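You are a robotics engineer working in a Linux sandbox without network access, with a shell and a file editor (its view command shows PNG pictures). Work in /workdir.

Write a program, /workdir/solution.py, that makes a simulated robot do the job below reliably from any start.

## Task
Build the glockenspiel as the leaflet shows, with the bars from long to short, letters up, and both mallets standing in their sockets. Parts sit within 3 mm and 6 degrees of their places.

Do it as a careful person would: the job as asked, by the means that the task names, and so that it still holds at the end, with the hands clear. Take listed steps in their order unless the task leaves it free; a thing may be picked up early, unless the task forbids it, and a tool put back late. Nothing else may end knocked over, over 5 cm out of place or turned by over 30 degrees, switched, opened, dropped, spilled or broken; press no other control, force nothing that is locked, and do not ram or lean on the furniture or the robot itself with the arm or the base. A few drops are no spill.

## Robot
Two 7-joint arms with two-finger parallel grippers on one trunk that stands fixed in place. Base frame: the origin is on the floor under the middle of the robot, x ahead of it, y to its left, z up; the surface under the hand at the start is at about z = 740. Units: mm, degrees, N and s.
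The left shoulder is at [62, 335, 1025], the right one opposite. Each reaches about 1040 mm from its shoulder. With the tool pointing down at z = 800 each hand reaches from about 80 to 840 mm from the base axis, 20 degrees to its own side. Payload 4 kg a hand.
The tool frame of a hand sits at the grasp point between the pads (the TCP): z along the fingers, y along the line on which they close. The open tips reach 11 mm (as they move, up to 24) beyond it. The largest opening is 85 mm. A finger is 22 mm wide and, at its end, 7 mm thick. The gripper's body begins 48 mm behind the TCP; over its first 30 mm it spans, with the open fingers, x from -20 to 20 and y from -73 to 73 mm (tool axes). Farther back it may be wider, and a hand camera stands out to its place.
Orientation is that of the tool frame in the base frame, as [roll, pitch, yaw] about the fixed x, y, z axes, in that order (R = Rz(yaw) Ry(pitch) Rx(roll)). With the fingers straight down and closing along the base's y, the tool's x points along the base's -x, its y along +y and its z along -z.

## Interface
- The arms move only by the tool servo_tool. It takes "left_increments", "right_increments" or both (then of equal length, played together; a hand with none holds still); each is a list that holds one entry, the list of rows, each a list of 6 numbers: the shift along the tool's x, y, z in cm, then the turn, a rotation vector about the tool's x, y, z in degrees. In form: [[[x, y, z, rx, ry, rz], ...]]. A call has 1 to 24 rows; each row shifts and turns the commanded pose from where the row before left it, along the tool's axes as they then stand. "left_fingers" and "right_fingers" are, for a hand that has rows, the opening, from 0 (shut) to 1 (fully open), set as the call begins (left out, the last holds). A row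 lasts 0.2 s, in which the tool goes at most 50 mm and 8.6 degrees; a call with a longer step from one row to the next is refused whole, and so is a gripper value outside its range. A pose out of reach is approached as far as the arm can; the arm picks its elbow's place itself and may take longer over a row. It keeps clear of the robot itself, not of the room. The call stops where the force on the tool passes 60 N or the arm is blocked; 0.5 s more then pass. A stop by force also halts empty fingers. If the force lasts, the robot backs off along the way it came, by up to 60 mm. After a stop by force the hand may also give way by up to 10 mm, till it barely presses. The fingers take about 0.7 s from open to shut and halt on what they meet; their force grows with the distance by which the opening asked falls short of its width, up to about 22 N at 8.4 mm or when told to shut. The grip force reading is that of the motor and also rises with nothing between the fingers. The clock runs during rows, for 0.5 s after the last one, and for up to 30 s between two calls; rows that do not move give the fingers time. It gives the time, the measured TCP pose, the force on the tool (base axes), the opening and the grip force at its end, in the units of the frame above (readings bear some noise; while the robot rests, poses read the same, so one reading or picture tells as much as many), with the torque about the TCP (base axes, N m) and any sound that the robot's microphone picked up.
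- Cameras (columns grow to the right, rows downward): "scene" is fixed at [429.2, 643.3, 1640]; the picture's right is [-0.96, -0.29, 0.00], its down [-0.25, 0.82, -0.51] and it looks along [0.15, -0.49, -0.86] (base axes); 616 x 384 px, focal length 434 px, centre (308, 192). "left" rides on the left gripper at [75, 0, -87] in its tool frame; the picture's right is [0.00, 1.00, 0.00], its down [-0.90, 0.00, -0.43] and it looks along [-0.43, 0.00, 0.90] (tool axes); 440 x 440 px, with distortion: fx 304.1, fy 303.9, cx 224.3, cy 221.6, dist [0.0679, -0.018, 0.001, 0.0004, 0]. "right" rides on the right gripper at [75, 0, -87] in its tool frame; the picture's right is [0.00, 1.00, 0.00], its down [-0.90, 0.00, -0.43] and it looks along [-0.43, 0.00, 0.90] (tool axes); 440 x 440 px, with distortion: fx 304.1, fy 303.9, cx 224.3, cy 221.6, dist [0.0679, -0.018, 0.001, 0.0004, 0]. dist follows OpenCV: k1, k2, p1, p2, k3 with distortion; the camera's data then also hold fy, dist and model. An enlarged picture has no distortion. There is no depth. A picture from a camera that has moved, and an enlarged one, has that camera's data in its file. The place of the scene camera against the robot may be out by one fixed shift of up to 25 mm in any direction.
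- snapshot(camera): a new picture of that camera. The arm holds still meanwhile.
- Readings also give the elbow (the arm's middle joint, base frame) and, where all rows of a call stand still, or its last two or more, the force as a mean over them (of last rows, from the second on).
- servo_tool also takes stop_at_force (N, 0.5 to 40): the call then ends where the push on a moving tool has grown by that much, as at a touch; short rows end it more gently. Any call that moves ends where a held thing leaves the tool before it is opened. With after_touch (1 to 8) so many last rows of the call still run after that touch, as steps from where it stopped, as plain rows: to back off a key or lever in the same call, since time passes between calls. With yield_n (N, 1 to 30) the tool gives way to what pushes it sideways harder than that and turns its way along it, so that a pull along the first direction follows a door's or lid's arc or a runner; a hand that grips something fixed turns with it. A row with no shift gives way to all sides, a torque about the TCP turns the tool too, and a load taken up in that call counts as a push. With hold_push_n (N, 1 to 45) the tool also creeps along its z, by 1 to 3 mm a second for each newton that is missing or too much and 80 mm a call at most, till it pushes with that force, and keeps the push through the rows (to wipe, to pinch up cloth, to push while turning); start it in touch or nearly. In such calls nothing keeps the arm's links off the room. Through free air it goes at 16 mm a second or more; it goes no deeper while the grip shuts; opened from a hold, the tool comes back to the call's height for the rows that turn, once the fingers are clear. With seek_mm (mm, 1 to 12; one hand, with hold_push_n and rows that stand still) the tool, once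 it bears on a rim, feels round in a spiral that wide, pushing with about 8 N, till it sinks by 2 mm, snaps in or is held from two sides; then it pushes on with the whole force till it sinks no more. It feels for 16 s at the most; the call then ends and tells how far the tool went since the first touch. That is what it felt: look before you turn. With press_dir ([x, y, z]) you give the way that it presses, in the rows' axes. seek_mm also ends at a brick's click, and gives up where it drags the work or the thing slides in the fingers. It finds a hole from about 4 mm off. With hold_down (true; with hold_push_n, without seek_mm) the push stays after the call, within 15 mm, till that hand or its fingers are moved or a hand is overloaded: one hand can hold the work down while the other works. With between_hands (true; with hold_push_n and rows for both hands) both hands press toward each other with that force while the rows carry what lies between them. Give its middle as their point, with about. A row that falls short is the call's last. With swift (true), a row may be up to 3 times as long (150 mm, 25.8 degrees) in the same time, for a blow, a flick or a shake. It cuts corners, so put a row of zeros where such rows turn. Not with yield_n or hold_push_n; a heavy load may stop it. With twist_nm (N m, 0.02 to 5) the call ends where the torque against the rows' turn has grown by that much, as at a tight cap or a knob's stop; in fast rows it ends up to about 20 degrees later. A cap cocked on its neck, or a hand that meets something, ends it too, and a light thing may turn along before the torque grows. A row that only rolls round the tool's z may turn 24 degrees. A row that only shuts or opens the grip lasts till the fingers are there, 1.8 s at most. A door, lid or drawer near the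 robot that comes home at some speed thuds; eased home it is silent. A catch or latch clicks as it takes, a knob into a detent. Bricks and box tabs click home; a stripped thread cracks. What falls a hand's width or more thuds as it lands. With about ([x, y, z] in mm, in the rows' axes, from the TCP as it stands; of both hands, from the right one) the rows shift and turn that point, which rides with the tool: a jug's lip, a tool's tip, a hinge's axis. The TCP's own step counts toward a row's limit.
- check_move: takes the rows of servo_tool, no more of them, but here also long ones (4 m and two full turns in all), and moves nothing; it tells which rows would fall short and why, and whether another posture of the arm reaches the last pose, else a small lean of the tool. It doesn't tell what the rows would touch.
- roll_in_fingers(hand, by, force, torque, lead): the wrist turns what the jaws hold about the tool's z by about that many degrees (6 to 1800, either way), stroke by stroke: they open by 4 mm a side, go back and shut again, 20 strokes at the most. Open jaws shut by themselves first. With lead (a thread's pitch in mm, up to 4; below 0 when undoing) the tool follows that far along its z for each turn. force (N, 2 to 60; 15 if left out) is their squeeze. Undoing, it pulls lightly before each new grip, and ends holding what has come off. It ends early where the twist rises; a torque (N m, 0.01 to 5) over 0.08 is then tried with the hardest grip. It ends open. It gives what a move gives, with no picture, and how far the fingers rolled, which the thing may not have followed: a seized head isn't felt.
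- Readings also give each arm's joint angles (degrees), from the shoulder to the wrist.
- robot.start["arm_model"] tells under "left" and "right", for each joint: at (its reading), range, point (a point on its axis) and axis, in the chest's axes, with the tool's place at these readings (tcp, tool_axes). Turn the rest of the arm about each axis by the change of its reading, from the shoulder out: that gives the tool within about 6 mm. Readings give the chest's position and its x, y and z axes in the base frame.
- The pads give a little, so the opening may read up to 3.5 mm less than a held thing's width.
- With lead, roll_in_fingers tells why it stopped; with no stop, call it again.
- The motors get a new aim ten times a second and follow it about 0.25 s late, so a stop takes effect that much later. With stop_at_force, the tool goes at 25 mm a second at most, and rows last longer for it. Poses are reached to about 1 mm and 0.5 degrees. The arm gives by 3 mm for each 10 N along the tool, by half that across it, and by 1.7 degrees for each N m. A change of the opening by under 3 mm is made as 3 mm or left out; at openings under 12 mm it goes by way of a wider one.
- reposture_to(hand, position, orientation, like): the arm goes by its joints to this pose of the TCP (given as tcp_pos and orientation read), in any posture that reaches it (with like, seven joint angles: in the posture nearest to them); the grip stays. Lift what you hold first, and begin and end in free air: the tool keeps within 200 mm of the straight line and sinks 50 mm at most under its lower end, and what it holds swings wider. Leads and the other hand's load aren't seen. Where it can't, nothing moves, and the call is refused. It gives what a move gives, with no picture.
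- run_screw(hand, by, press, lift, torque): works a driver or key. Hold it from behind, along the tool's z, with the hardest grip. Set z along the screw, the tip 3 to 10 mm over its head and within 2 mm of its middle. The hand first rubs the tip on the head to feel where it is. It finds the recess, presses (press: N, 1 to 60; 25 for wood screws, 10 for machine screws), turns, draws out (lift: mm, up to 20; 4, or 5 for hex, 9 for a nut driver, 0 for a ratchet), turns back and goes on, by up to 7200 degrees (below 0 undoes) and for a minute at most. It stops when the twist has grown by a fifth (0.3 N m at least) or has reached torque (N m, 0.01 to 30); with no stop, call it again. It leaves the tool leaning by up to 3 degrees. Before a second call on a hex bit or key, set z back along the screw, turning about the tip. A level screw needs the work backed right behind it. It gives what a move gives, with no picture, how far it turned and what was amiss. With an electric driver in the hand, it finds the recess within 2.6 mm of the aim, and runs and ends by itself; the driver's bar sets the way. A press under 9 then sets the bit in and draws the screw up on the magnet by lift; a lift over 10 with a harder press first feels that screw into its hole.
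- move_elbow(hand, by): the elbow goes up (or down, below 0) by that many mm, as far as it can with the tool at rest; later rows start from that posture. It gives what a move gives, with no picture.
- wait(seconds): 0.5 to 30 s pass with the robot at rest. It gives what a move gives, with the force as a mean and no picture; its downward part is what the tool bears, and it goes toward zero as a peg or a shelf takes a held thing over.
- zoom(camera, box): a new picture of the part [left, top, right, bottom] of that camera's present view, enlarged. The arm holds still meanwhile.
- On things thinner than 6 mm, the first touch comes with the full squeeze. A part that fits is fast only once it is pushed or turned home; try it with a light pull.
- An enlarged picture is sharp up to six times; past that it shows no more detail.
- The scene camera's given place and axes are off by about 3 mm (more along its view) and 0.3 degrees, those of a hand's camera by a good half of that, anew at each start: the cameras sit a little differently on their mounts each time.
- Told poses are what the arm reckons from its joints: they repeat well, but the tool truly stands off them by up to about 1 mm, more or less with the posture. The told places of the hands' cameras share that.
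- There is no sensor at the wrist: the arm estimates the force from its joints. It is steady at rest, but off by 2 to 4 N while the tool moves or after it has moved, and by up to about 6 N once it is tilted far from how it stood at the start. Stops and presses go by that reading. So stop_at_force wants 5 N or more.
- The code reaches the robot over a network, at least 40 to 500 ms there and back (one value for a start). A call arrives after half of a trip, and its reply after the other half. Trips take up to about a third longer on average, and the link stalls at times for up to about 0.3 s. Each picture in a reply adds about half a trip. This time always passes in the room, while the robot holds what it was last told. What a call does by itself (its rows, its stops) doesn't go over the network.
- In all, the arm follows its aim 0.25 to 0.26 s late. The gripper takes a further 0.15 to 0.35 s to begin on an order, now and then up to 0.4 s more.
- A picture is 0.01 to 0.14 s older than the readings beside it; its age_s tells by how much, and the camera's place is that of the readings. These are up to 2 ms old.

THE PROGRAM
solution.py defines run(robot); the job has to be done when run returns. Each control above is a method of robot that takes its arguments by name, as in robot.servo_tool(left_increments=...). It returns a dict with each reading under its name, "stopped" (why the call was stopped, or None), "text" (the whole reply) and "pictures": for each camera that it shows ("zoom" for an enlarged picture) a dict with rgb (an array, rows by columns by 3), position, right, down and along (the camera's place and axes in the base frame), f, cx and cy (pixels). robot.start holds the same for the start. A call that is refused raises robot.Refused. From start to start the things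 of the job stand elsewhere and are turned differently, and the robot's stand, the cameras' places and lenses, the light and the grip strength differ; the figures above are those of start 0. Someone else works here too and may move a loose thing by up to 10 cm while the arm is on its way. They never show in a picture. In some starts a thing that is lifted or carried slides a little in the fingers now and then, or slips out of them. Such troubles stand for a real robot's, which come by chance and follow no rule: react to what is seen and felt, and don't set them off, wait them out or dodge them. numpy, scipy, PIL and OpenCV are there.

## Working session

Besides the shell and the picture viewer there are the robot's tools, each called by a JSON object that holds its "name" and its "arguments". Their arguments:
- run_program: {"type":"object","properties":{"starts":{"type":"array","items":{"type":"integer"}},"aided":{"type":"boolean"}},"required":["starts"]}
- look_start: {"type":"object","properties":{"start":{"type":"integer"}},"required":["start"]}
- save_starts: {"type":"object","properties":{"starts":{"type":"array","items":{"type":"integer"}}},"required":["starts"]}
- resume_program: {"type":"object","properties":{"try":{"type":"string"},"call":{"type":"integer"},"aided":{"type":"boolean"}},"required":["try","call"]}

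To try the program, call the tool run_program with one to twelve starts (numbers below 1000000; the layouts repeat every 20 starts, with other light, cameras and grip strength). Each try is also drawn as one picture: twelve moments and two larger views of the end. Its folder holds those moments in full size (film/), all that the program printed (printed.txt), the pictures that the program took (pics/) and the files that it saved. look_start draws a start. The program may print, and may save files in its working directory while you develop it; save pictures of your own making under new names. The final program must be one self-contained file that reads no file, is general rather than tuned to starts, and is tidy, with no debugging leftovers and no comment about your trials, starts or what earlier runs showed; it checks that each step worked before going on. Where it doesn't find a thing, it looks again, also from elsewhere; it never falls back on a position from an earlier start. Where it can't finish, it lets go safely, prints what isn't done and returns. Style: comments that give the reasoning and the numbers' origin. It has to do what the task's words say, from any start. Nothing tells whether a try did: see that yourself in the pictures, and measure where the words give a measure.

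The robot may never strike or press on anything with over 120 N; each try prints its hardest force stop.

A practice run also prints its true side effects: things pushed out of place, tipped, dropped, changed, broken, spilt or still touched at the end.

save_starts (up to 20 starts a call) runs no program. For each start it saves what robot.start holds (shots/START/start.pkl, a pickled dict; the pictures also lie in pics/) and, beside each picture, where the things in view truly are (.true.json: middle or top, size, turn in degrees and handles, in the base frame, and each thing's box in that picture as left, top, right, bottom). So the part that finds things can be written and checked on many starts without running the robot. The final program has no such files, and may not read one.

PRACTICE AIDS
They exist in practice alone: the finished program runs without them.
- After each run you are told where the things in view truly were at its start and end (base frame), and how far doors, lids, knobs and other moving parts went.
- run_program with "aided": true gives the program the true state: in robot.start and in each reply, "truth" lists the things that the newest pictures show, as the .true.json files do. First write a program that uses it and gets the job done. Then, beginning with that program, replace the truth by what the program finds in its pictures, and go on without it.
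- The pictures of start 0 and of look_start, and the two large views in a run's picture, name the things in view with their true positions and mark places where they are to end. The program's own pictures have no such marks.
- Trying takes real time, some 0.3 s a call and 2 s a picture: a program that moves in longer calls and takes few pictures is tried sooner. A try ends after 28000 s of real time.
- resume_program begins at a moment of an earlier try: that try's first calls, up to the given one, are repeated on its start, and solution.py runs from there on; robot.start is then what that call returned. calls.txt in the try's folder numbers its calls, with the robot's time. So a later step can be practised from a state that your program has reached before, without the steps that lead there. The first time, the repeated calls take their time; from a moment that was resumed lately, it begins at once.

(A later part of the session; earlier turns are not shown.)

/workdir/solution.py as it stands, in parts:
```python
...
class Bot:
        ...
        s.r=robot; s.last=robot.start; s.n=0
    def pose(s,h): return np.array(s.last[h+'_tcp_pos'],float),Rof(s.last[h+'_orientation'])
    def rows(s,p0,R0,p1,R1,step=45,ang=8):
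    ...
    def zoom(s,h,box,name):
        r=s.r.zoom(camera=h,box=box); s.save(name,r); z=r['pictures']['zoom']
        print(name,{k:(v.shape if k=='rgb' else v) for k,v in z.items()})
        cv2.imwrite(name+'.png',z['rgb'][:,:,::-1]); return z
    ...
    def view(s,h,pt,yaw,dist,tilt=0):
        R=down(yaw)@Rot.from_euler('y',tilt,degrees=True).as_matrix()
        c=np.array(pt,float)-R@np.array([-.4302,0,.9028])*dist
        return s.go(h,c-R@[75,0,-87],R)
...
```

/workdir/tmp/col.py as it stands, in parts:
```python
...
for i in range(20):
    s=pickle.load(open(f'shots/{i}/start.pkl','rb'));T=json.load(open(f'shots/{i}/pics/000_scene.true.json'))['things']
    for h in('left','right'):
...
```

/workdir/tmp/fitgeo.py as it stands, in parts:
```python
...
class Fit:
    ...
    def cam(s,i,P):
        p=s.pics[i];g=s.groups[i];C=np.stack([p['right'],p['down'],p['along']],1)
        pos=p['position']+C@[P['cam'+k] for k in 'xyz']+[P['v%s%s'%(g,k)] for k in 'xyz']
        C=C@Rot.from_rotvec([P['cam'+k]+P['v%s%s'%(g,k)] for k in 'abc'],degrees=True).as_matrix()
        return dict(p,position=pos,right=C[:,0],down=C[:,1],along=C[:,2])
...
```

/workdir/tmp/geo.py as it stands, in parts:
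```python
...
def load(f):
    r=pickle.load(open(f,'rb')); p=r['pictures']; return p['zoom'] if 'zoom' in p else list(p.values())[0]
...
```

View /workdir/tmp/a.png

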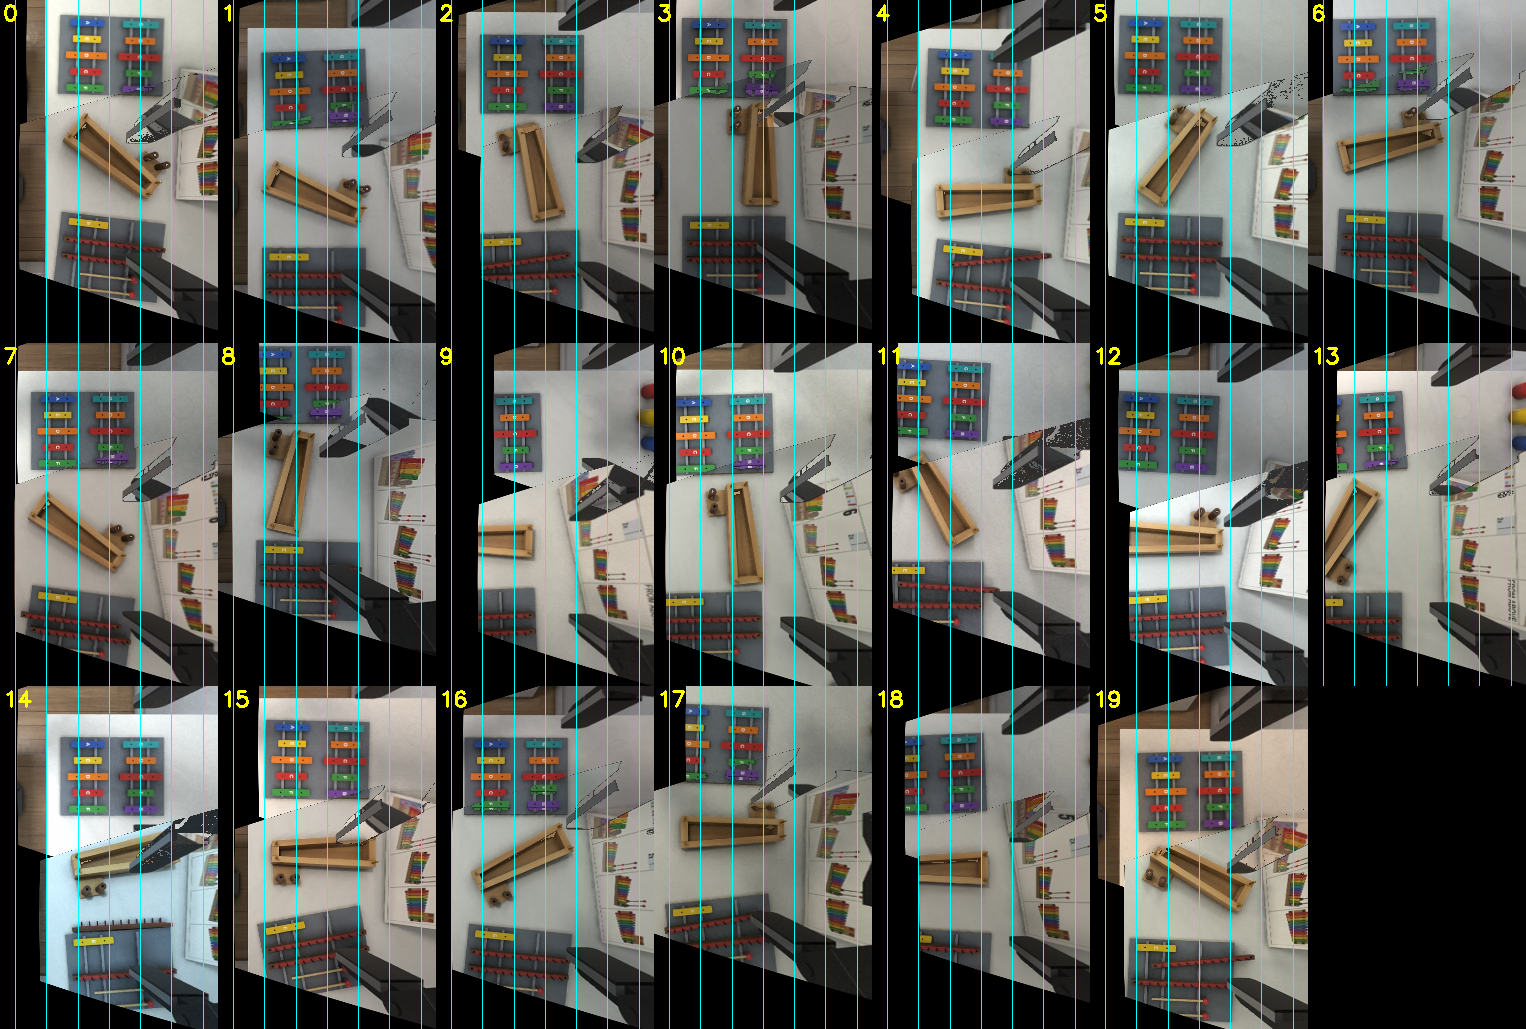

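```bash
cd /workdir; mkdir -p src
cat > src/1_parts.py <<'E'
"""Builds the glockenspiel in the leaflet's order: two pin rails, eleven bars, two mallets.

Every fit has about half a millimetre of play, less than the error of the cameras' mounts.  So
the hand that holds a part also looks at it and at its place in one picture: the errors are the
same for both and drop out of the short move that is left.

Units are mm, degrees and N.  A pose is a 4 x 4 matrix.  A part's x runs along its length, its y
across it, where the fingers close, and its z up.
"""
import cv2
import numpy as np
from scipy.spatial.transform import Rotation

TABLE = 740.0           # height of the table, from the robot's description
MAT, RIBS = 6.0, 14.0   # tops of the mats and of the ribs that the parts lie on, over the table

# The kit's sizes, measured in enlarged pictures taken from several sides.
PITCH = 24.5                                    # from pin to pin
WALL_TOP, DOWEL_TOP, DOWEL_X = 30.5, 47.0, 141.6
SOCKETS, SOCKET_TOP = ((85.15, 77.5), (129.85, 77.5)), 38.0
RAIL_TOP, FELT_TOP, PIN_TOP = 12.0, 13.9, 29.0  # over the rail's underside
BAR_WIDTH, BAR_THICK = 20.0, 4.0
NODE = 0.276                                    # a bar's holes lie this share of its length off its middle
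HEAD_AT, HEAD_RADIUS, SHAFT_RADIUS = 165.0, 9.4, 3.0    # from the mallet's tip
SPREAD = NODE * 5 / PITCH                       # slope of a rail: each bar is 5 mm shorter than the last
RAIL_Y = NODE * 105                             # half the rails' distance under the middle bar

# Hue (degrees), its tolerance, and the ranges of saturation and brightness, once the table is white.
COLOURS = {
    'red': (1, 9, (.42, 1.1), (.1, 9)), 'orange': (26, 8, (.64, 1.1), (.2, 9)),
    'yellow': (49, 9, (.55, 1.1), (.2, 9)), 'green': (125, 22, (.33, 1.1), (.12, 9)),
    'teal': (184, 15, (.42, 1.1), (.12, 9)), 'blue': (222, 13, (.42, 1.1), (.12, 9)),
    'purple': (267, 20, (.33, 1.1), (.12, 9)), 'pale': (36, 14, (.13, .5), (.3, 9)),
    'brown': (15, 16, (.17, .75), (.08, .42)), 'dark': (0, 999, (-1, 2), (-1, .24)),
    'vivid': (0, 999, (.27, 1.1), (.1, 9)),
}
# Mixes of red, green and blue that fall off outwards at an edge; all zero stands for any change.
WARM, DARK, ANY = (.7, 0, -.7), (-.58, -.58, -.58), (0, 0, 0)

# The letters, 5 cells wide and 7 high, to tell which way round a bar lies.
LETTERS = {
    'A': '..#.. .###. .#.#. .#.#. ##### ##.## #...#', 'B': '####. ##.## ##.## ####. ##.## ##.## ####.',
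    'C': '.###. ##.## #.... #.... #.... ##.## .###.', 'D': '####. ##.## ##..# ##..# ##..# ##.## ####.',
    'E': '##### ##... ##... ##### ##... ##... #####', 'F': '##### ##... ##... ####. ##... ##... ##...',
    'G': '.###. ##..# #.... #..## #...# ##..# .####',
}


# ---------------------------------------------------------------- poses

def pose(x=0.0, y=0.0, z=0.0, yaw=0.0, pitch=0.0, roll=0.0):
    out = np.eye(4)
    out[:3, :3] = Rotation.from_euler('xyz', [roll, pitch, yaw], degrees=True).as_matrix()
    out[:3, 3] = x, y, z
    return out


def nudge(step):
    """The pose of a shift and a rotation vector, given as six numbers."""
    out = pose(*step[:3])
    out[:3, :3] = Rotation.from_rotvec(step[3:], degrees=True).as_matrix()
    return out


def offset(a, b):
    """The six numbers that nudge pose a onto pose b, in a's axes."""
    d = np.linalg.inv(a) @ b
    return np.r_[d[:3, 3], Rotation.from_matrix(d[:3, :3]).as_rotvec(degrees=True)]


def apply(at, points):
    return np.asarray(points, float) @ at[:3, :3].T + at[:3, 3]


def raised(at, height):
    return pose(z=height) @ at


def heading(at):
    """Where x points on the table.  Taken from y, which stays level however far a hand leans."""
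    level = np.cross(at[:3, 1], [0, 0, 1 if at[2, 2] > 0 else -1])
    return np.degrees(np.arctan2(level[1], level[0]))


def wrap(angle):
    return (angle + 180) % 360 - 180


def unit(v):
    v = np.asarray(v, float)
    return v / (np.linalg.norm(v, axis=-1, keepdims=True) + 1e-12)


# ---------------------------------------------------------------- shapes of the parts
# An outline is an array with a row per point: place, tangent, outward direction, colour mix.

def box(x, y, z, at=np.eye(4)):
    """A solid from its three spans, as (pose of its middle, half sizes)."""
    spans = np.array([x, y, z], float)
    return at @ pose(*spans.mean(1)), np.abs(spans[:, 1] - spans[:, 0]) / 2


def line(a, b, outward, mix, gap=3.0):
    a, b = np.array(a, float), np.array(b, float)
    n = max(2, int(np.linalg.norm(b - a) / gap))
    points = a + (b - a) * ((np.arange(n) + .5) / n)[:, None]
    return np.hstack([points, np.tile(np.r_[unit(b - a), outward, mix], (n, 1))])


def arc(centre, radius, mix, n, start=(1, 0, 0), normal=(0, 0, 1), span=360, hole=False):
    """Part of a circle, reaching equally far to both sides of the direction `start`."""
    u = unit(start)
    v = np.cross(unit(normal), u)
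    a = np.radians(span * ((np.arange(n) + .5) / n - .5))[:, None]
    radial = np.cos(a) * u + np.sin(a) * v
    return np.hstack([np.array(centre) + radius * radial, np.cos(a) * v - np.sin(a) * u,
                      -radial if hole else radial, np.tile(mix, (n, 1))])


def rod(a, b, radius, eye, mix, gap=3.0):
    """The two flanks of a cylinder as the eye sees them."""
    a, b = np.array(a, float), np.array(b, float)
    side = unit(np.cross(b - a, eye - a))
    return np.vstack([line(a + s * radius * side, b + s * radius * side, s * side, mix, gap) for s in (1, -1)])


def slab(half_x, half_y, low, high, eye, mix, corner=1.0):
    """Rim of a plate.  Where the eye sees a side face, that face's lower edge is the rim."""
    rows = []
    for s in (1, -1):
        z = low if s * eye[1] > half_y else high
        rows.append(line((corner - half_x, s * half_y, z), (half_x - corner, s * half_y, z), (0, s, 0), mix))
        z = low if s * eye[0] > half_x else high
        rows.append(line((s * half_x, corner - half_y, z), (s * half_x, half_y - corner, z), (s, 0, 0), mix, 1.0))
    return np.vstack(rows)


def moved(outline, at):
    turn = at[:3, :3].T
    return np.hstack([apply(at, outline[:, :3]), outline[:, 3:6] @ turn, outline[:, 6:9] @ turn, outline[:, 9:]])


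def tint(colour):
    """The mix that measures how much of this colour a pixel has, whatever its grey."""
    rgb = cv2.cvtColor(np.float32([[[COLOURS[colour][0], 1, 1]]]), cv2.COLOR_HSV2RGB)[0, 0]
    return unit(rgb - rgb.mean())


class Shape:
    """solids: boxes that hide what is behind them.  patches: (colour, boxes), as seen from above."""
    solids = patches = ()

    def outline(self, eye):
        raise NotImplementedError

    def outline_at(self, at, eye):
        return moved(self.outline(apply(np.linalg.inv(at), eye)), at)

    def solids_at(self, at):
        return [(at @ middle, half) for middle, half in self.solids]


class Bar(Shape):
    """Origin in the middle of the underside; x towards the top of the letter."""
    width, turns, rests = BAR_WIDTH, np.arange(0, 180, 3), (RIBS, 0, MAT)

    def __init__(self, index):
        self.index, self.length = index, 130 - 5 * index
        self.colour = ('red', 'orange', 'yellow', 'green', 'teal', 'blue', 'purple')[index % 7]
        self.letter = 'CDEFGAB'[index % 7]
        self.name = f'{self.length} mm {self.colour} bar'
        self.holes = np.array([(s * NODE * self.length, 0, 0) for s in (1, -1)])
        self.solids = [box((-self.length / 2, self.length / 2), (-10, 10), (0, BAR_THICK))]
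        self.patches = [(self.colour, self.solids)]
        # Its place on the frame, with the letter upright for a player who has the long bars on the left.
        self.seat = pose((index - 5) * PITCH, 0, WALL_TOP + FELT_TOP, yaw=90)

    def outline(self, eye):
        mix = tint(self.colour)
        return np.vstack([slab(self.length / 2, BAR_WIDTH / 2, .3, BAR_THICK - .3, eye, mix, corner=3)]
                         + [arc((x, 0, BAR_THICK), 2.45, mix, 12, hole=True) for x in self.holes[:, 0]])


class Rail(Shape):
    """Origin in the middle of the underside.  The two rails are alike, and so are their ends."""
    name, width, turns, rests = 'pin rail', 13.8, np.arange(0, 180, 1.5), (RIBS, 0, MAT)
    pins = np.arange(-5, 6) * PITCH * np.hypot(1, SPREAD)
    holes = np.array([(s * DOWEL_X * np.hypot(1, SPREAD), 0, 0) for s in (1, -1)])
    solids = [box((-152.5, 152.5), (-6.9, 6.9), (0, RAIL_TOP))]
    patches = [('red', [box((-134.8, 134.8), (-5, 5), (RAIL_TOP, FELT_TOP))])]
    seats = [pose(0, s * RAIL_Y, WALL_TOP, yaw=-s * np.degrees(np.arctan(SPREAD))) for s in (1, -1)]

    def pin_outlines(self, eye):
        rows = []
        for x in self.pins:
            away = np.array([x - eye[0], -eye[1], 0]) + 1e-6
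            rows.append(arc((x, 0, PIN_TOP - 1.3), 1.9, DARK, 5, away, span=150))    # under the tip's chamfer
            rows.append(rod((x, 0, FELT_TOP), (x, 0, PIN_TOP - 2), 1.9, eye, DARK))
        return np.vstack(rows)

    def outline(self, eye):
        return np.vstack([slab(134.8, 5, RAIL_TOP, FELT_TOP, eye, tint('red')), self.pin_outlines(eye)]
                         + [arc((x, 0, RAIL_TOP), 3.25, DARK, 12) for x in self.holes[:, 0]])


class FallenRail(Shape):
    """A rail on its side, with the pins along y.  Origin under the middle of its wooden body."""
    name, turns, rests = 'fallen pin rail', np.arange(0, 360, 1.5), (0, RIBS, MAT)
    rail = pose(0, -RAIL_TOP / 2, Rail.width / 2, roll=-90)     # the upright rail's axes
    solids = Rail().solids_at(rail)
    patches = [('brown', solids), ('dark', [box((x - 2, x + 2), (9, 23), (5, 9)) for x in Rail.pins])]

    def outline(self, eye):
        body = slab(152.5, RAIL_TOP / 2, .3, Rail.width - .3, eye, ANY)
        pins = Rail().pin_outlines(apply(np.linalg.inv(self.rail), eye))
        return np.vstack([body[body[:, 7] < .5], moved(pins, self.rail)])     # the felt blurs the pins' side


class Mallet(Shape):
    """Origin on the shaft, at the grip; x towards the head."""
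    name, width, turns = 'mallet', 2 * SHAFT_RADIUS, np.arange(0, 360, 2)
    rests = (RIBS + SHAFT_RADIUS, 7, MAT + 7)       # off its cradle, the head props the shaft up
    tip, head = np.array([-100.0, 0, 0]), np.array([HEAD_AT - 100, 0, 0])    # held near its balance point
    solids = [box((tip[0], head[0]), (-3, 3), (-3, 3)), box((head[0] - 8, head[0] + 8), (-8, 8), (-8, 8))]
    patches = [('pale', [box((tip[0], head[0] - 10), (-3, 3), (-1, 1))]), ('red', solids[1:])]

    def outline(self, eye):
        sight = self.head - eye
        ball = arc(self.head, HEAD_RADIUS, tint('red'), 36, np.cross(sight, (0, 1, 0)), sight)
        end = self.tip + (.7, 0, 0)                 # the tip is rounded off
        far_side = np.cross((1, 0, 0), np.cross(eye - end, (1, 0, 0))) * np.sign(end[0] - eye[0])
        cap = arc(end, SHAFT_RADIUS - .2, ANY, 12, far_side, (1, 0, 0), span=110)
        cap[:, 6:9] = (-1, 0, 0)
        return np.vstack([ball, cap, rod(self.tip + (2, 0, 0), self.head - (12, 0, 0), SHAFT_RADIUS, eye, ANY)])


class Frame(Shape):
    """The frame and what has been put on it.  Origin on the table, under the middle bar; x towards
    the short bars, y towards the sockets."""
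    name, turns, rests = 'frame', np.arange(0, 360, 3), (0,)

    def __init__(self):
        self.fitted = []        # (part, its pose on the frame)

    @property
    def solids(self):
        walls = [box((-152, 152), (-6.5 * s, 10.2 * s), (-WALL_TOP, -.5), seat) for s, seat in zip((1, -1), Rail.seats)]
        return walls + self.posts + [solid for part, at in self.fitted for solid in part.solids_at(at)]

    @property
    def posts(self):
        return [box((x - 7, x + 7), (y - 7, y + 7), (SOCKET_TOP - 18, SOCKET_TOP - 1)) for x, y in SOCKETS]

    @property
    def patches(self):
        trough_and_plate = [box((-152, 152), (-28, 28), (0, 5)), box((74, 142), (28, 92), (0, 5))]
        return [('vivid', self.solids + trough_and_plate)]

    def outline(self, eye):
        rows = []
        for s in (1, -1):
            for end, out in ((152.7, 1), (133, -1)):
                y = RAIL_Y - SPREAD * s * end - 8
                rows.append(line((s * end, -y, WALL_TOP - .2), (s * end, y, WALL_TOP - .2), (s * out, 0, 0), WARM, 1.5))
            for end, y, out in ((151, 10.7, 1), (131, -7, -1)):
                a, b = ((x, s * (RAIL_Y - SPREAD * x + y), WALL_TOP - .2) for x in (-end, end))
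                rows.append(line(a, b, (0, s * out, 0), WARM))
        for x, y in SOCKETS:
            away = np.array([x - eye[0], y - eye[1], 0])
            rows.append(arc((x, y, SOCKET_TOP), 10.3, DARK, 18, away, span=190))
            rows.append(arc((x, y, SOCKET_TOP - .5), 3.7, DARK, 12))
        return np.vstack(rows + [part.outline_at(at, eye) for part, at in self.fitted])


E
cat > src/2_vision.py <<'E'
# ---------------------------------------------------------------- seeing

def finger_reach(opening):
    """How far the finger tips stand beyond the TCP; they swing back on an arc as they open."""
    return float(np.interp(opening, [0, 20, 30, 43, 60, 85], [24.2, 24.0, 23.4, 22.2, 19.2, 11.0]))


def gripper_solids(tool, opening):
    """Pads, finger backs, links and palm, a little enlarged, for what they hide from the camera."""
    tip, gap = finger_reach(opening), opening / 2
    solids = [box((-21, 21), (-75, 75), (-78, -47), tool)]
    for s in (1, -1):
        solids += [box((-11.5, 11.5), (s * (gap + .3), s * (gap + 8)), (tip - 38, tip + .5), tool),
                   box((-9, 9), (s * (gap + 3), s * (gap + 18)), (tip - 50, tip - 6), tool),
                   box((-16, 16), (s * (gap / 2 + 3), s * (gap + 48)), (-48, tip - 42), tool)]
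    return solids


class Picture:
    """A hand camera's picture as a plain pinhole view, with the colour cast taken out."""

    def __init__(self, shot, white, blockers):
        self.f, self.centre = shot['f'], np.array([shot['cx'], shot['cy']], float)
        rgb = np.asarray(shot['rgb'])
        if shot.get('dist') is not None:
            lens = np.array([[self.f, 0, shot['cx']], [0, shot.get('fy', self.f), shot['cy']], [0, 0, 1]])
            ideal = lens.copy()
            ideal[1, 1] = self.f
            maps = cv2.initUndistortRectifyMap(lens, np.array(shot['dist']), None, ideal, rgb.shape[1::-1], cv2.CV_32F)
            rgb = cv2.remap(rgb, *maps, cv2.INTER_CUBIC)
        self.rgb = (rgb / (255 * white)).astype(np.float32)
        self.size = np.array(rgb.shape[1::-1])
        self.eye = np.array(shot['position'], float)
        self.axes = np.array([shot['right'], shot['down'], shot['along']], float)
        self.blockers = blockers
        self.hsv = cv2.cvtColor(cv2.GaussianBlur(self.rgb, (0, 0), .7), cv2.COLOR_RGB2HSV)

    def project(self, points):
        local = (points - self.eye) @ self.axes.T
        return self.centre + self.f * local[..., :2] / np.maximum(local[..., 2:], 1)

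    def sample(self, image, points):
        """The image's values at a 2-D array of points in space."""
        return cv2.remap(image, self.project(points).astype(np.float32), None, cv2.INTER_LINEAR)

    def likeness(self, colour):
        """For each pixel, from 0 to 1, how well it has this colour."""
        hue, spread, *ranges = COLOURS[colour]
        like = np.clip(2 - np.abs(wrap(self.hsv[..., 0] - hue)) / spread * 1.5, 0, 1)
        for channel, (low, high) in zip((1, 2), ranges):
            value = self.hsv[..., channel]
            like *= np.clip(np.minimum(value - low, high - value) / .08 + .5, 0, 1)
        return like.astype(np.float32)

    def shows(self, points, solids=()):
        """Which points lie inside the picture with none of the solids in the line of sight."""
        uv = self.project(points)
        clear = ((uv > 8) & (uv < self.size - 9)).all(1)
        start = points + 2 * unit(self.eye - points)    # off the surface that the point itself lies on
        for middle, half in [*self.blockers, *solids]:
            back = np.linalg.inv(middle)
            a = apply(back, start)
            ray = apply(back, self.eye) - a + 1e-9
            near, far = np.sort([(-half - a) / ray, (half - a) / ray], axis=0)
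            clear &= np.maximum(near.max(1), 0) > np.minimum(far.min(1), 1)
        return clear

    def edges(self, shape, at, solids):
        """Visible outline points: in the shape's axes, in the picture, their outward normals, their mixes."""
        outline = shape.outline_at(at, self.eye)
        outline = outline[self.shows(outline[:, :3], [*solids, *shape.solids_at(at)])]
        points = outline[:, :3]
        uv = self.project(points)
        normal = unit(self.project(points + .1 * outline[:, 3:6]) - uv)[:, ::-1] * (1, -1)
        normal *= np.sign(((self.project(points + .1 * outline[:, 6:9]) - uv) * normal).sum(1))[:, None]
        return apply(np.linalg.inv(at), points), uv, normal, outline[:, 9:]


def contrast(fall, mix):
    """Strength of an edge from the fall of red, green and blue across it."""
    return np.where(mix.any(-1), (fall * mix).sum(-1), .7 * np.linalg.norm(fall, axis=-1))


def search(picture, shape, count):
    """Rough poses (x, y, yaw): where the shape's colours fill its footprint and stop around it."""
    cell = 2.5
    xs, ys = np.arange(120, 950, cell), np.arange(-680, 680, cell)      # all that the arms can reach
    layers = []
    for colour, boxes in shape.patches:
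        z = TABLE + shape.rests[0] + np.mean([middle[2, 3] for middle, _ in boxes])
        grid = np.stack([*np.meshgrid(xs, ys), np.full((len(ys), len(xs)), z)], -1)
        layers.append(picture.sample(cv2.GaussianBlur(picture.likeness(colour), (0, 0), .8), grid))
    corners = np.array([(1, 1, 0), (1, -1, 0), (-1, -1, 0), (-1, 1, 0)])
    prints = [np.array([apply(middle, corners * half)[:, :2] for middle, half in boxes]) / cell
              for _, boxes in shape.patches]
    reach = int(max(np.linalg.norm(p, axis=2).max() for p in prints)) + 8
    best, best_turn = np.zeros_like(layers[0]), np.zeros_like(layers[0])
    for turn in shape.turns:
        score = 0
        for layer, quads in zip(layers, prints):
            inside = np.zeros((2 * reach + 1,) * 2, np.uint8)
            for quad in quads @ pose(yaw=turn)[:2, :2].T + reach:
                cv2.fillConvexPoly(inside, np.int32(np.round(quad * 16)), 1, shift=4)
            around = cv2.dilate(inside, np.ones((9, 9), np.uint8)) - cv2.dilate(inside, np.ones((3, 3), np.uint8))
            score = score + cv2.filter2D(layer, -1, np.float32(inside / inside.sum() - around / around.sum()),
                                         borderType=cv2.BORDER_CONSTANT) / len(layers)
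        best_turn[score > best] = turn
        best = np.maximum(best, score)
    found = []
    while len(found) < count and best.max() > .2:       # a fifth of a clean match is worth a closer look
        row, column = np.unravel_index(best.argmax(), best.shape)
        found.append(pose(xs[column], ys[row], TABLE + shape.rests[0], best_turn[row, column]))
        cv2.circle(best, (int(column), int(row)), 10, 0, -1)
    return found


def align(picture, shape, at, ranges, solids=()):
    """Tries a grid of poses within +- ranges (six numbers); gives the one with most contrast on the outline."""
    points, uv, normal, mix = picture.edges(shape, at, solids)
    if len(points) < 10:
        return at
    keep = slice(None, None, len(points) // 200 + 1)
    points, uv, normal, mix = points[keep], uv[keep], normal[keep], mix[keep]
    axes = []
    for k, span in enumerate(ranges):       # steps that move the outline by about two pixels
        speed = np.percentile(np.linalg.norm(picture.project(apply(at @ nudge(np.eye(6)[k]), points)) - uv, axis=1), 80)
        axes.append(np.linspace(-span, span, 2 * min(int(np.ceil(span * speed / 2)), 10) + 1))
    steps = np.stack(np.meshgrid(*axes), -1).reshape(-1, 6)
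    turns = at[:3, :3] @ Rotation.from_rotvec(steps[:, 3:], degrees=True).as_matrix()
    tried = points @ turns.transpose(0, 2, 1) + apply(at, steps[:, :3])[:, None]
    uv = picture.project(tried).astype(np.float32)
    soft = cv2.GaussianBlur(picture.rgb, (0, 0), 1.3)
    inner, outer = (cv2.remap(soft, uv + np.float32(s * normal), None, cv2.INTER_LINEAR, borderMode=cv2.BORDER_REPLICATE)
                    for s in (-1.5, 1.5))
    score = np.tanh(np.maximum(contrast(inner - outer, mix), 0) / .08).mean(1)      # no strong edge outvotes the rest
    return at @ nudge(steps[score.argmax()])


def fit(pictures, shape, at, doubts, solids=()):
    """Pulls the outline onto the nearest edges.  doubts: how far off each of the six numbers may be.
    Gives the pose and the share of the visible outline that then lies on an edge."""
    start, prior = at, 1 / np.maximum(doubts, 1e-3) ** 2
    for window in (4, 3, 2, 2, 2):      # pixels searched to each side
        slopes, gaps, shown = [], [], 0
        for picture in pictures:
            points, uv, normal, mix = picture.edges(shape, at, solids)
            if not len(points):
                continue
            ticks = np.arange(-window - 1, window + 1.01, .25)
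            across = np.float32(uv[:, None] + normal[:, None] * ticks[:, None])
            profile = cv2.remap(cv2.GaussianBlur(picture.rgb, (0, 0), .6), across, None, cv2.INTER_CUBIC)
            strength, ticks = contrast(profile[:, :-8] - profile[:, 8:], mix[:, None]), ticks[4:-4]
            peak = strength.argmax(1)
            found = (strength.max(1) > .025) & (peak > 0) & (peak < len(ticks) - 1)     # over the pictures' grain
            before, top, after = (strength[np.arange(len(peak)), np.clip(peak + k, 0, len(ticks) - 1)] for k in (-1, 0, 1))
            gap = ticks[peak] + .125 * (after - before) / np.maximum(2 * top - before - after, 1e-6)
            slope = [((picture.project(apply(at @ nudge(step), points)) - uv) * normal).sum(1) / .01
                     for step in np.eye(6) * .01]
            slopes.append(np.transpose(slope)[found])
            gaps.append(gap[found])
            shown += len(points)
        if shown < 25:
            return start, 0.0
        slopes, gaps, step = np.vstack(slopes), np.concatenate(gaps), np.zeros(6)
        for _ in range(8):      # stray edges lose their weight; neighbours err together, so each counts as 1 pixel
            weights = 1 / (1 + ((gaps - slopes @ step) / (window / 4)) ** 2)
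            step = np.linalg.solve(slopes.T * weights @ slopes + np.diag(prior),
                                   slopes.T * weights @ gaps - prior * offset(start, at))
        at = at @ nudge(step)
    return at, float((np.abs(gaps - slopes @ step) < .9).sum() / shown)


def filled(picture, shape, at, solids=()):
    """The share of the shape's visible top that has the right colour, in its worst third."""
    shares = []
    for colour, boxes in shape.patches:
        spots = np.stack(np.meshgrid(np.linspace(-.9, .9, 15), (-.5, .5), 1, indexing='ij'), -1).reshape(-1, 3)
        points = np.vstack([apply(at @ middle, spots * half) for middle, half in boxes])
        points = points[picture.shows(points, solids)]
        if len(points) >= 6:
            like = picture.sample(picture.likeness(colour), points[None])[0]
            shares += [third.mean() for third in np.array_split(like, 3)]
    return min(shares, default=0.0)


def letter_side(picture, bar, at):
    """+1 or -1: whether the top of the bar's letter points along x or against it.  0: no letter shows."""
    up, left = np.meshgrid(np.arange(11, -11, -.25), np.arange(8, -8, -.25), indexing='ij')
    patch = picture.sample(picture.rgb, apply(at, np.stack([up, left, np.full_like(up, BAR_THICK)], -1)))
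    whiteness = patch.min(2) / (patch.max(2) + .02)
    ink = whiteness > (np.percentile(whiteness, 25) + .9) / 2       # halfway from the bar's colour to white
    if ink.mean() < .04:        # the thinnest letter covers a tenth of this patch
        return 0
    rows, columns = (np.flatnonzero(ink.sum(axis) > 2) for axis in (1, 0))
    cells = cv2.resize(np.float32(ink[rows[0]:rows[-1] + 1, columns[0]:columns[-1] + 1]), (5, 7), interpolation=cv2.INTER_AREA)
    letter = np.array([[cell == '#' for cell in row] for row in LETTERS[bar.letter].split()])
    return 1 if (cells * letter).sum() >= (cells[::-1, ::-1] * letter).sum() else -1


def locate(picture, shape, count=3):
    """All the poses at which this picture shows the shape lying, as (quality, pose), best first."""
    found = []
    for rough in search(picture, shape, count):
        tries = []
        for rest in shape.rests:        # on the same line of sight, at each height that it may lie at
            at = rough.copy()
            at[:3, 3] += (rest - shape.rests[0]) * (picture.eye - at[:3, 3]) / (picture.eye[2] - at[2, 3])
            wide = isinstance(shape, Frame)     # its tall walls blur the footprint
            at = align(picture, shape, at, (20, 20, 0, 0, 0, 6) if wide else (12, 6, 0, 0, 0, 3))
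            at, quality = fit([picture], shape, at, (5, 5, 3, 0, 0, 3))
            tries.append((quality, at))
            if quality > .85:
                break
        quality, at = max(tries, key=lambda t: t[0])
        if quality > .5 and filled(picture, shape, at) > .4:
            found.append((quality, at))
    return sorted(found, key=lambda t: -t[0])


def white_point(rgb):
    """The camera's colour cast, from the white table that fills the brighter part of a wide view."""
    pixels = np.asarray(rgb, float).reshape(-1, 3)
    level = pixels.min(1)
    white = np.median(pixels[(level >= np.percentile(level, 75)) & (level <= np.percentile(level, 95))], axis=0)
    return white / white.mean()


E
cat > tmp/dv.py <<'E'
import pickle,json,time,sys,glob
exec(open('/workdir/src/1_parts.py').read()+open('/workdir/src/2_vision.py').read())
def toolpose(s,h):
    r,p,y=s[h+'_orientation']; return pose(*s[h+'_tcp_pos'],yaw=y,pitch=p,roll=r)
def startpic(i,h):
    s=pickle.load(open(f'/workdir/shots/{i}/start.pkl','rb'));p=s['pictures'][h]
    return Picture(p,white_point(p['rgb']),gripper_solids(toolpose(s,h),s[h+'_width']))
def overlay(pic,items,scale=2,solids=()):
    im=cv2.resize(np.uint8(np.clip(pic.rgb[:,:,::-1]*255,0,255)),None,fx=scale,fy=scale,interpolation=cv2.INTER_CUBIC)
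    for sh,at in items:
        for u in pic.edges(sh,at,solids)[1]: cv2.circle(im,tuple(int(x) for x in np.round((u+.5)*scale-.5)),0 if scale<2 else 1,(0,255,0),-1)
    return im
E
cat > tmp/t1.py <<'E'
exec(open('/workdir/tmp/dv.py').read())
for i in map(int,sys.argv[1:]):
    T=json.load(open(f'shots/{i}/pics/000_scene.true.json'))['things'];t0=time.time();out=[]
    for h in('left','right'):
        pic=startpic(i,h)
        for sh in ([Bar(k) for k in range(11) if k!=2] if h=='left' else [Frame(),Rail(),FallenRail(),Mallet(),Bar(2)]):
            res=locate(pic,sh)
            tt=[t for t in T if (t['size'][1]==sh.length if isinstance(sh,Bar) else sh.name.split()[-1] in t['name'])]
            c={Bar:(0,0,2),Rail:(0,0,14.5),Frame:(0,22.6,23),Mallet:(-12.8,0,0),FallenRail:(0,8.5,7)}[type(sh)]
            s=type(sh).__name__[:2]+str(getattr(sh,'index',''))+':'
            for q,at in res:
                e=min((apply(at,c)-t['centre'] for t in tt),key=np.linalg.norm)
                s+=' %.2f/%.0f'%(q,np.linalg.norm(e))
                if isinstance(sh,Bar): s+='+-0'[[1,-1,0].index(letter_side(pic,sh,at)*np.sign(at[0,0]))]
            out.append(s)
    print(i,'%.0fs'%(time.time()-t0),' | '.join(out),flush=True)
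E
(python3 tmp/t1.py 0 1 2 3 4 > tmp/o1 2>&1 & python3 tmp/t1.py 14 7 11 19 12 > tmp/o2 2>&1; wait); cat tmp/o1 tmp/o2
```

```text
0 14s Ba0: 0.99/2+ 0.59/240 | Ba1: 1.00/2+ | Ba3: 1.00/3+ | Ba4: 0.99/2+ | Ba5: 1.00/2+ | Ba6: 0.88/3+ | Ba7: 1.00/2+ 0.74/1890 0.70/1520 | Ba8: 0.94/3+ 0.71/1890 0.69/159+ | Ba9: 1.00/1+ | Ba10: 0.88/3+ 0.67/1900 0.66/1530 | Fr: 0.89/2 | Ra: 0.87/3 0.74/24 0.71/28 | Fa: | Ma: 0.99/4 0.95/3 0.89/15 | Ba2: 1.00/3+
1 14s Ba0: 1.00/4+ | Ba1: 1.00/4+ | Ba3: 1.00/4+ | Ba4: 1.00/3+ | Ba5: 1.00/3+ | Ba6: 0.91/4+ | Ba7: 1.00/4+ 0.72/1820 0.70/1500 | Ba8: 1.00/3+ 0.71/1540 0.69/1910 | Ba9: 1.00/4+ | Ba10: 0.94/4+ 0.67/1920 0.62/1580 | Fr: 0.87/2 0.87/2 0.61/6 | Ra: 0.96/2 0.84/25 0.73/49 | Fa: 0.52/22 | Ma: 0.99/3 0.93/22 | Ba2: 1.00/2+
2 14s Ba0: 1.00/2+ | Ba1: 1.00/1+ | Ba3: 1.00/1+ | Ba4: 1.00/4+ | Ba5: 1.00/1+ | Ba6: 0.96/2+ | Ba7: 1.00/1+ 0.72/1860 0.71/1530 | Ba8: 1.00/2+ 0.71/1500 0.69/1880 | Ba9: 1.00/1+ | Ba10: 0.93/2+ 0.67/1890 0.63/1520 | Fr: 0.70/1 0.70/1 | Ra: 0.95/1 0.92/0 0.88/25 | Fa: | Ma: | Ba2: 0.97/1+ 0.74/290
3 14s Ba0: 1.00/3+ | Ba1: 1.00/3+ | Ba3: 1.00/3+ | Ba4: 1.00/4+ | Ba5: 1.00/4+ | Ba6: 1.00/2+ | Ba7: 1.00/3+ 0.73/1840 0.67/1590 | Ba8: 1.00/3+ 0.69/1910 0.69/1530 | Ba9: 1.00/4+ | Ba10: 1.00/3+ 0.67/1900 0.64/1540 | Fr: 0.51/3 | Ra: 0.94/3 0.85/23 0.76/50 | Fa: | Ma: 0.97/5 | Ba2: 1.00/3+
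4 14s Ba0: 0.99/4+ | Ba1: 1.00/4+ | Ba3: 1.00/3+ | Ba4: | Ba5: 1.00/4+ | Ba6: 0.94/2+ | Ba7: 1.00/3+ 0.74/1860 0.73/1570 | Ba8: 0.99/3+ 0.69/1850 0.66/1530 | Ba9: 1.00/4+ | Ba10: 0.97/3+ 0.67/1890 0.63/1570 | Fr: 0.93/4 0.93/4 0.81/9 | Ra: 0.89/3 0.77/27 0.74/22 | Fa: | Ma: 0.97/4 | Ba2: 1.00/2+
14 14s Ba0: 0.99/3+ | Ba1: 1.00/3+ | Ba3: 1.00/3+ | Ba4: 0.98/3+ | Ba5: 1.00/4+ | Ba6: 0.99/3+ | Ba7: 1.00/3+ 0.74/1920 0.72/1540 | Ba8: 0.98/3+ 0.67/180+ 0.66/1550 | Ba9: 1.00/2+ | Ba10: 0.91/2+ 0.67/1880 0.63/1510 | Fr: 0.97/3 0.77/6 | Ra: 0.96/3 0.70/47 | Fa: | Ma: 0.92/3 | Ba2: 0.97/3+
7 14s Ba0: 1.00/5+ | Ba1: 1.00/4+ | Ba3: 1.00/4+ | Ba4: 1.00/5+ | Ba5: 1.00/5+ | Ba6: 0.98/5+ | Ba7: 1.00/4+ 0.72/1500 0.72/1820 | Ba8: 1.00/5+ 0.67/162+ 0.65/1910 | Ba9: 1.00/4+ | Ba10: 1.00/5+ 0.67/1910 0.63/1580 | Fr: 0.86/2 0.85/2 0.85/2 | Ra: 0.99/2 0.95/3 0.80/24 | Fa: | Ma: | Ba2: 0.98/2+
11 14s Ba0: 1.00/2+ | Ba1: 1.00/2+ 0.60/210 | Ba3: 1.00/1+ 0.56/240 | Ba4: 1.00/3+ | Ba5: 0.99/2+ 0.86/240 | Ba6: 1.00/2+ | Ba7: 0.98/1+ 0.67/1570 0.65/1870 | Ba8: 1.00/3+ 0.69/1530 0.69/1530 | Ba9: 1.00/2+ 0.76/200 | Ba10: 1.00/2+ 0.69/1900 0.62/1530 | Fr: 0.68/3 0.68/3 | Ra: 0.93/3 0.90/3 0.79/26 | Fa: | Ma: 0.95/4 | Ba2: 0.97/4+ 0.79/290 0.60/190
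19 14s Ba0: 0.96/4+ 0.58/13- | Ba1: 1.00/3+ | Ba3: 1.00/3+ | Ba4: 0.99/2+ | Ba5: 1.00/1+ | Ba6: 0.98/3+ | Ba7: 1.00/3+ 0.74/1860 0.71/1620 | Ba8: 0.98/2+ 0.71/1500 0.71/1880 | Ba9: 1.00/3+ | Ba10: 0.90/3+ 0.67/1900 0.65/1520 | Fr: 0.77/4 | Ra: 0.95/5 0.88/5 0.74/21 | Fa: | Ma: 0.99/3 | Ba2: 1.00/4+
12 14s Ba0: 1.00/1+ | Ba1: 1.00/2+ | Ba3: 0.96/2+ 0.79/270 | Ba4: 1.00/2+ | Ba5: 0.99/1+ 0.69/250 | Ba6: 1.00/1+ | Ba7: 1.00/2+ 0.67/1590 0.66/1930 | Ba8: 1.00/1+ 0.68/1520 0.66/1910 | Ba9: 1.00/1+ | Ba10: 1.00/1+ 0.66/1880 0.64/1540 | Fr: 0.96/1 0.96/1 | Ra: 0.96/1 0.93/2 0.86/24 | Fa: | Ma: | Ba2: 0.96/2+ 0.84/280
```

```bash
cd /workdir; python3 - <<'E'
import re
s=open('src/2_vision.py').read()
s=s.replace("""        cv2.circle(best, (int(column), int(row)), 10, 0, -1)
""","""        for quad in prints[0] @ found[-1][:2, :2].T + (column, row):    # the next one has to lie elsewhere
            cv2.fillConvexPoly(best, np.int32(quad), 0)
            cv2.polylines(best, [np.int32(quad)], True, 0, 7)
""")
s=s.replace("slopes, gaps, shown = [], [], 0","slopes, gaps, found = [np.zeros((0, 6))], [[]], [np.zeros(0, bool)]")
s=s.replace("""            found = (strength.max(1) > .025) & (peak > 0) & (peak < len(ticks) - 1)     # over the pictures' grain
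""","""            found.append((strength.max(1) > .025) & (peak > 0) & (peak < len(ticks) - 1))   # over the grain
""")
a=s.index("            gap = ticks[peak]"); b=s.index("def filled")
s=s[:a]+"""            gaps.append(ticks[peak] + .125 * (after - before) / np.maximum(2 * top - before - after, 1e-6))
            slopes.append(np.transpose([((picture.project(apply(at @ nudge(step), points)) - uv) * normal).sum(1) / .01
                                        for step in np.eye(6) * .01]))
        slopes, gaps, found, step = np.vstack(slopes), np.concatenate(gaps), np.concatenate(found), np.zeros(6)
        if found.sum() < 25:
            return start, 0.0
        for _ in range(8):      # stray edges lose their weight; neighbours err together, so each counts as 1 pixel
            weights = found / (1 + ((gaps - slopes @ step) / (window / 4)) ** 2)
            step = np.linalg.solve(slopes.T * weights @ slopes + np.diag(prior),
                                   slopes.T * weights @ gaps - prior * offset(start, at))
        at = at @ nudge(step)
    good = found & (np.abs(gaps - slopes @ step) < .9)
    crosswise = np.abs(slopes[:, 0]) > np.abs(slopes[:, 1])
    return at, float(min(good[kind].sum() / max(kind.sum(), 8) for kind in (crosswise, ~crosswise)))


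"""+s[b:]
s=s.replace("Gives the pose and the share of the visible outline that then lies on an edge.","Gives the pose and its quality: the share of the visible outline that then lies on an edge.  The long\n    sides alone would also match a part that is shifted or longer, so ends and holes are counted apart.")
s=s.replace("speed / 2)), 10) + 1","speed / 2)), 14) + 1").replace("else (12, 6, 0, 0, 0, 3))","else (28, 6, 0, 0, 0, 3))")
open('src/2_vision.py','w').write(s)
E
cat > tmp/t2.py <<'E'
exec(open('/workdir/tmp/dv.py').read())
pic=startpic(14,'right');sh=FallenRail()
c=search(pic,sh,3);print([(a[:3,3],heading(a)) for a in c])
at=align(pic,sh,c[0],(28,6,0,0,0,3));at,q=fit([pic],sh,at,(5,5,3,0,0,3));print(q,at[:3,3],filled(pic,sh,at))
im=overlay(pic,[(sh,at)],3)[330:1080,420:800]
L=[cv2.resize(np.uint8(255*np.dstack([pic.likeness(k)]*3)),None,fx=3,fy=3)[330:1080,420:800] for k in('brown','dark')]
cv2.imwrite('tmp/a.png',np.hstack([im]+L))
print(pic.hsv[200,200:222].round(2).T)
E
python3 tmp/t2.py
```

```text
[(array([ 632.5, -220. ,  740. ]), np.float64(3.0000000000000004)), (array([ 645., -360.,  740.]), np.float64(-175.50000000000003)), (array([ 392.5, -130. ,  740. ]), np.float64(89.99999999999999))]
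0.5897435897435898 [ 631.25373037 -222.56547542  742.41182886] 0.10129426
[[1.9190e+01 2.1160e+01 2.1460e+01 1.9980e+01 1.6510e+01 1.1830e+01
  6.7600e+00 2.7000e+00 3.5951e+02 3.5930e+02 3.5948e+02 3.4884e+02
  3.5887e+02 1.7400e+00 3.1679e+02 3.0205e+02 3.3065e+02 2.4571e+02
  2.1898e+02 2.4686e+02 2.7802e+02 2.6786e+02]
 [4.0000e-01 4.0000e-01 4.2000e-01 4.2000e-01 4.2000e-01 4.4000e-01
  4.6000e-01 4.3000e-01 3.1000e-01 1.6000e-01 6.0000e-02 2.0000e-02
  1.0000e-02 1.0000e-02 1.0000e-02 1.0000e-02 1.0000e-02 0.0000e+00
  1.0000e-02 1.0000e-02 1.0000e-02 1.0000e-02]
 [3.3000e-01 3.4000e-01 3.5000e-01 3.6000e-01 3.7000e-01 4.0000e-01
  4.2000e-01 4.3000e-01 4.7000e-01 5.2000e-01 5.5000e-01 5.6000e-01
  5.7000e-01 5.9000e-01 6.1000e-01 6.3000e-01 6.6000e-01 6.8000e-01
  7.0000e-01 7.3000e-01 7.6000e-01 7.8000e-01]]
```

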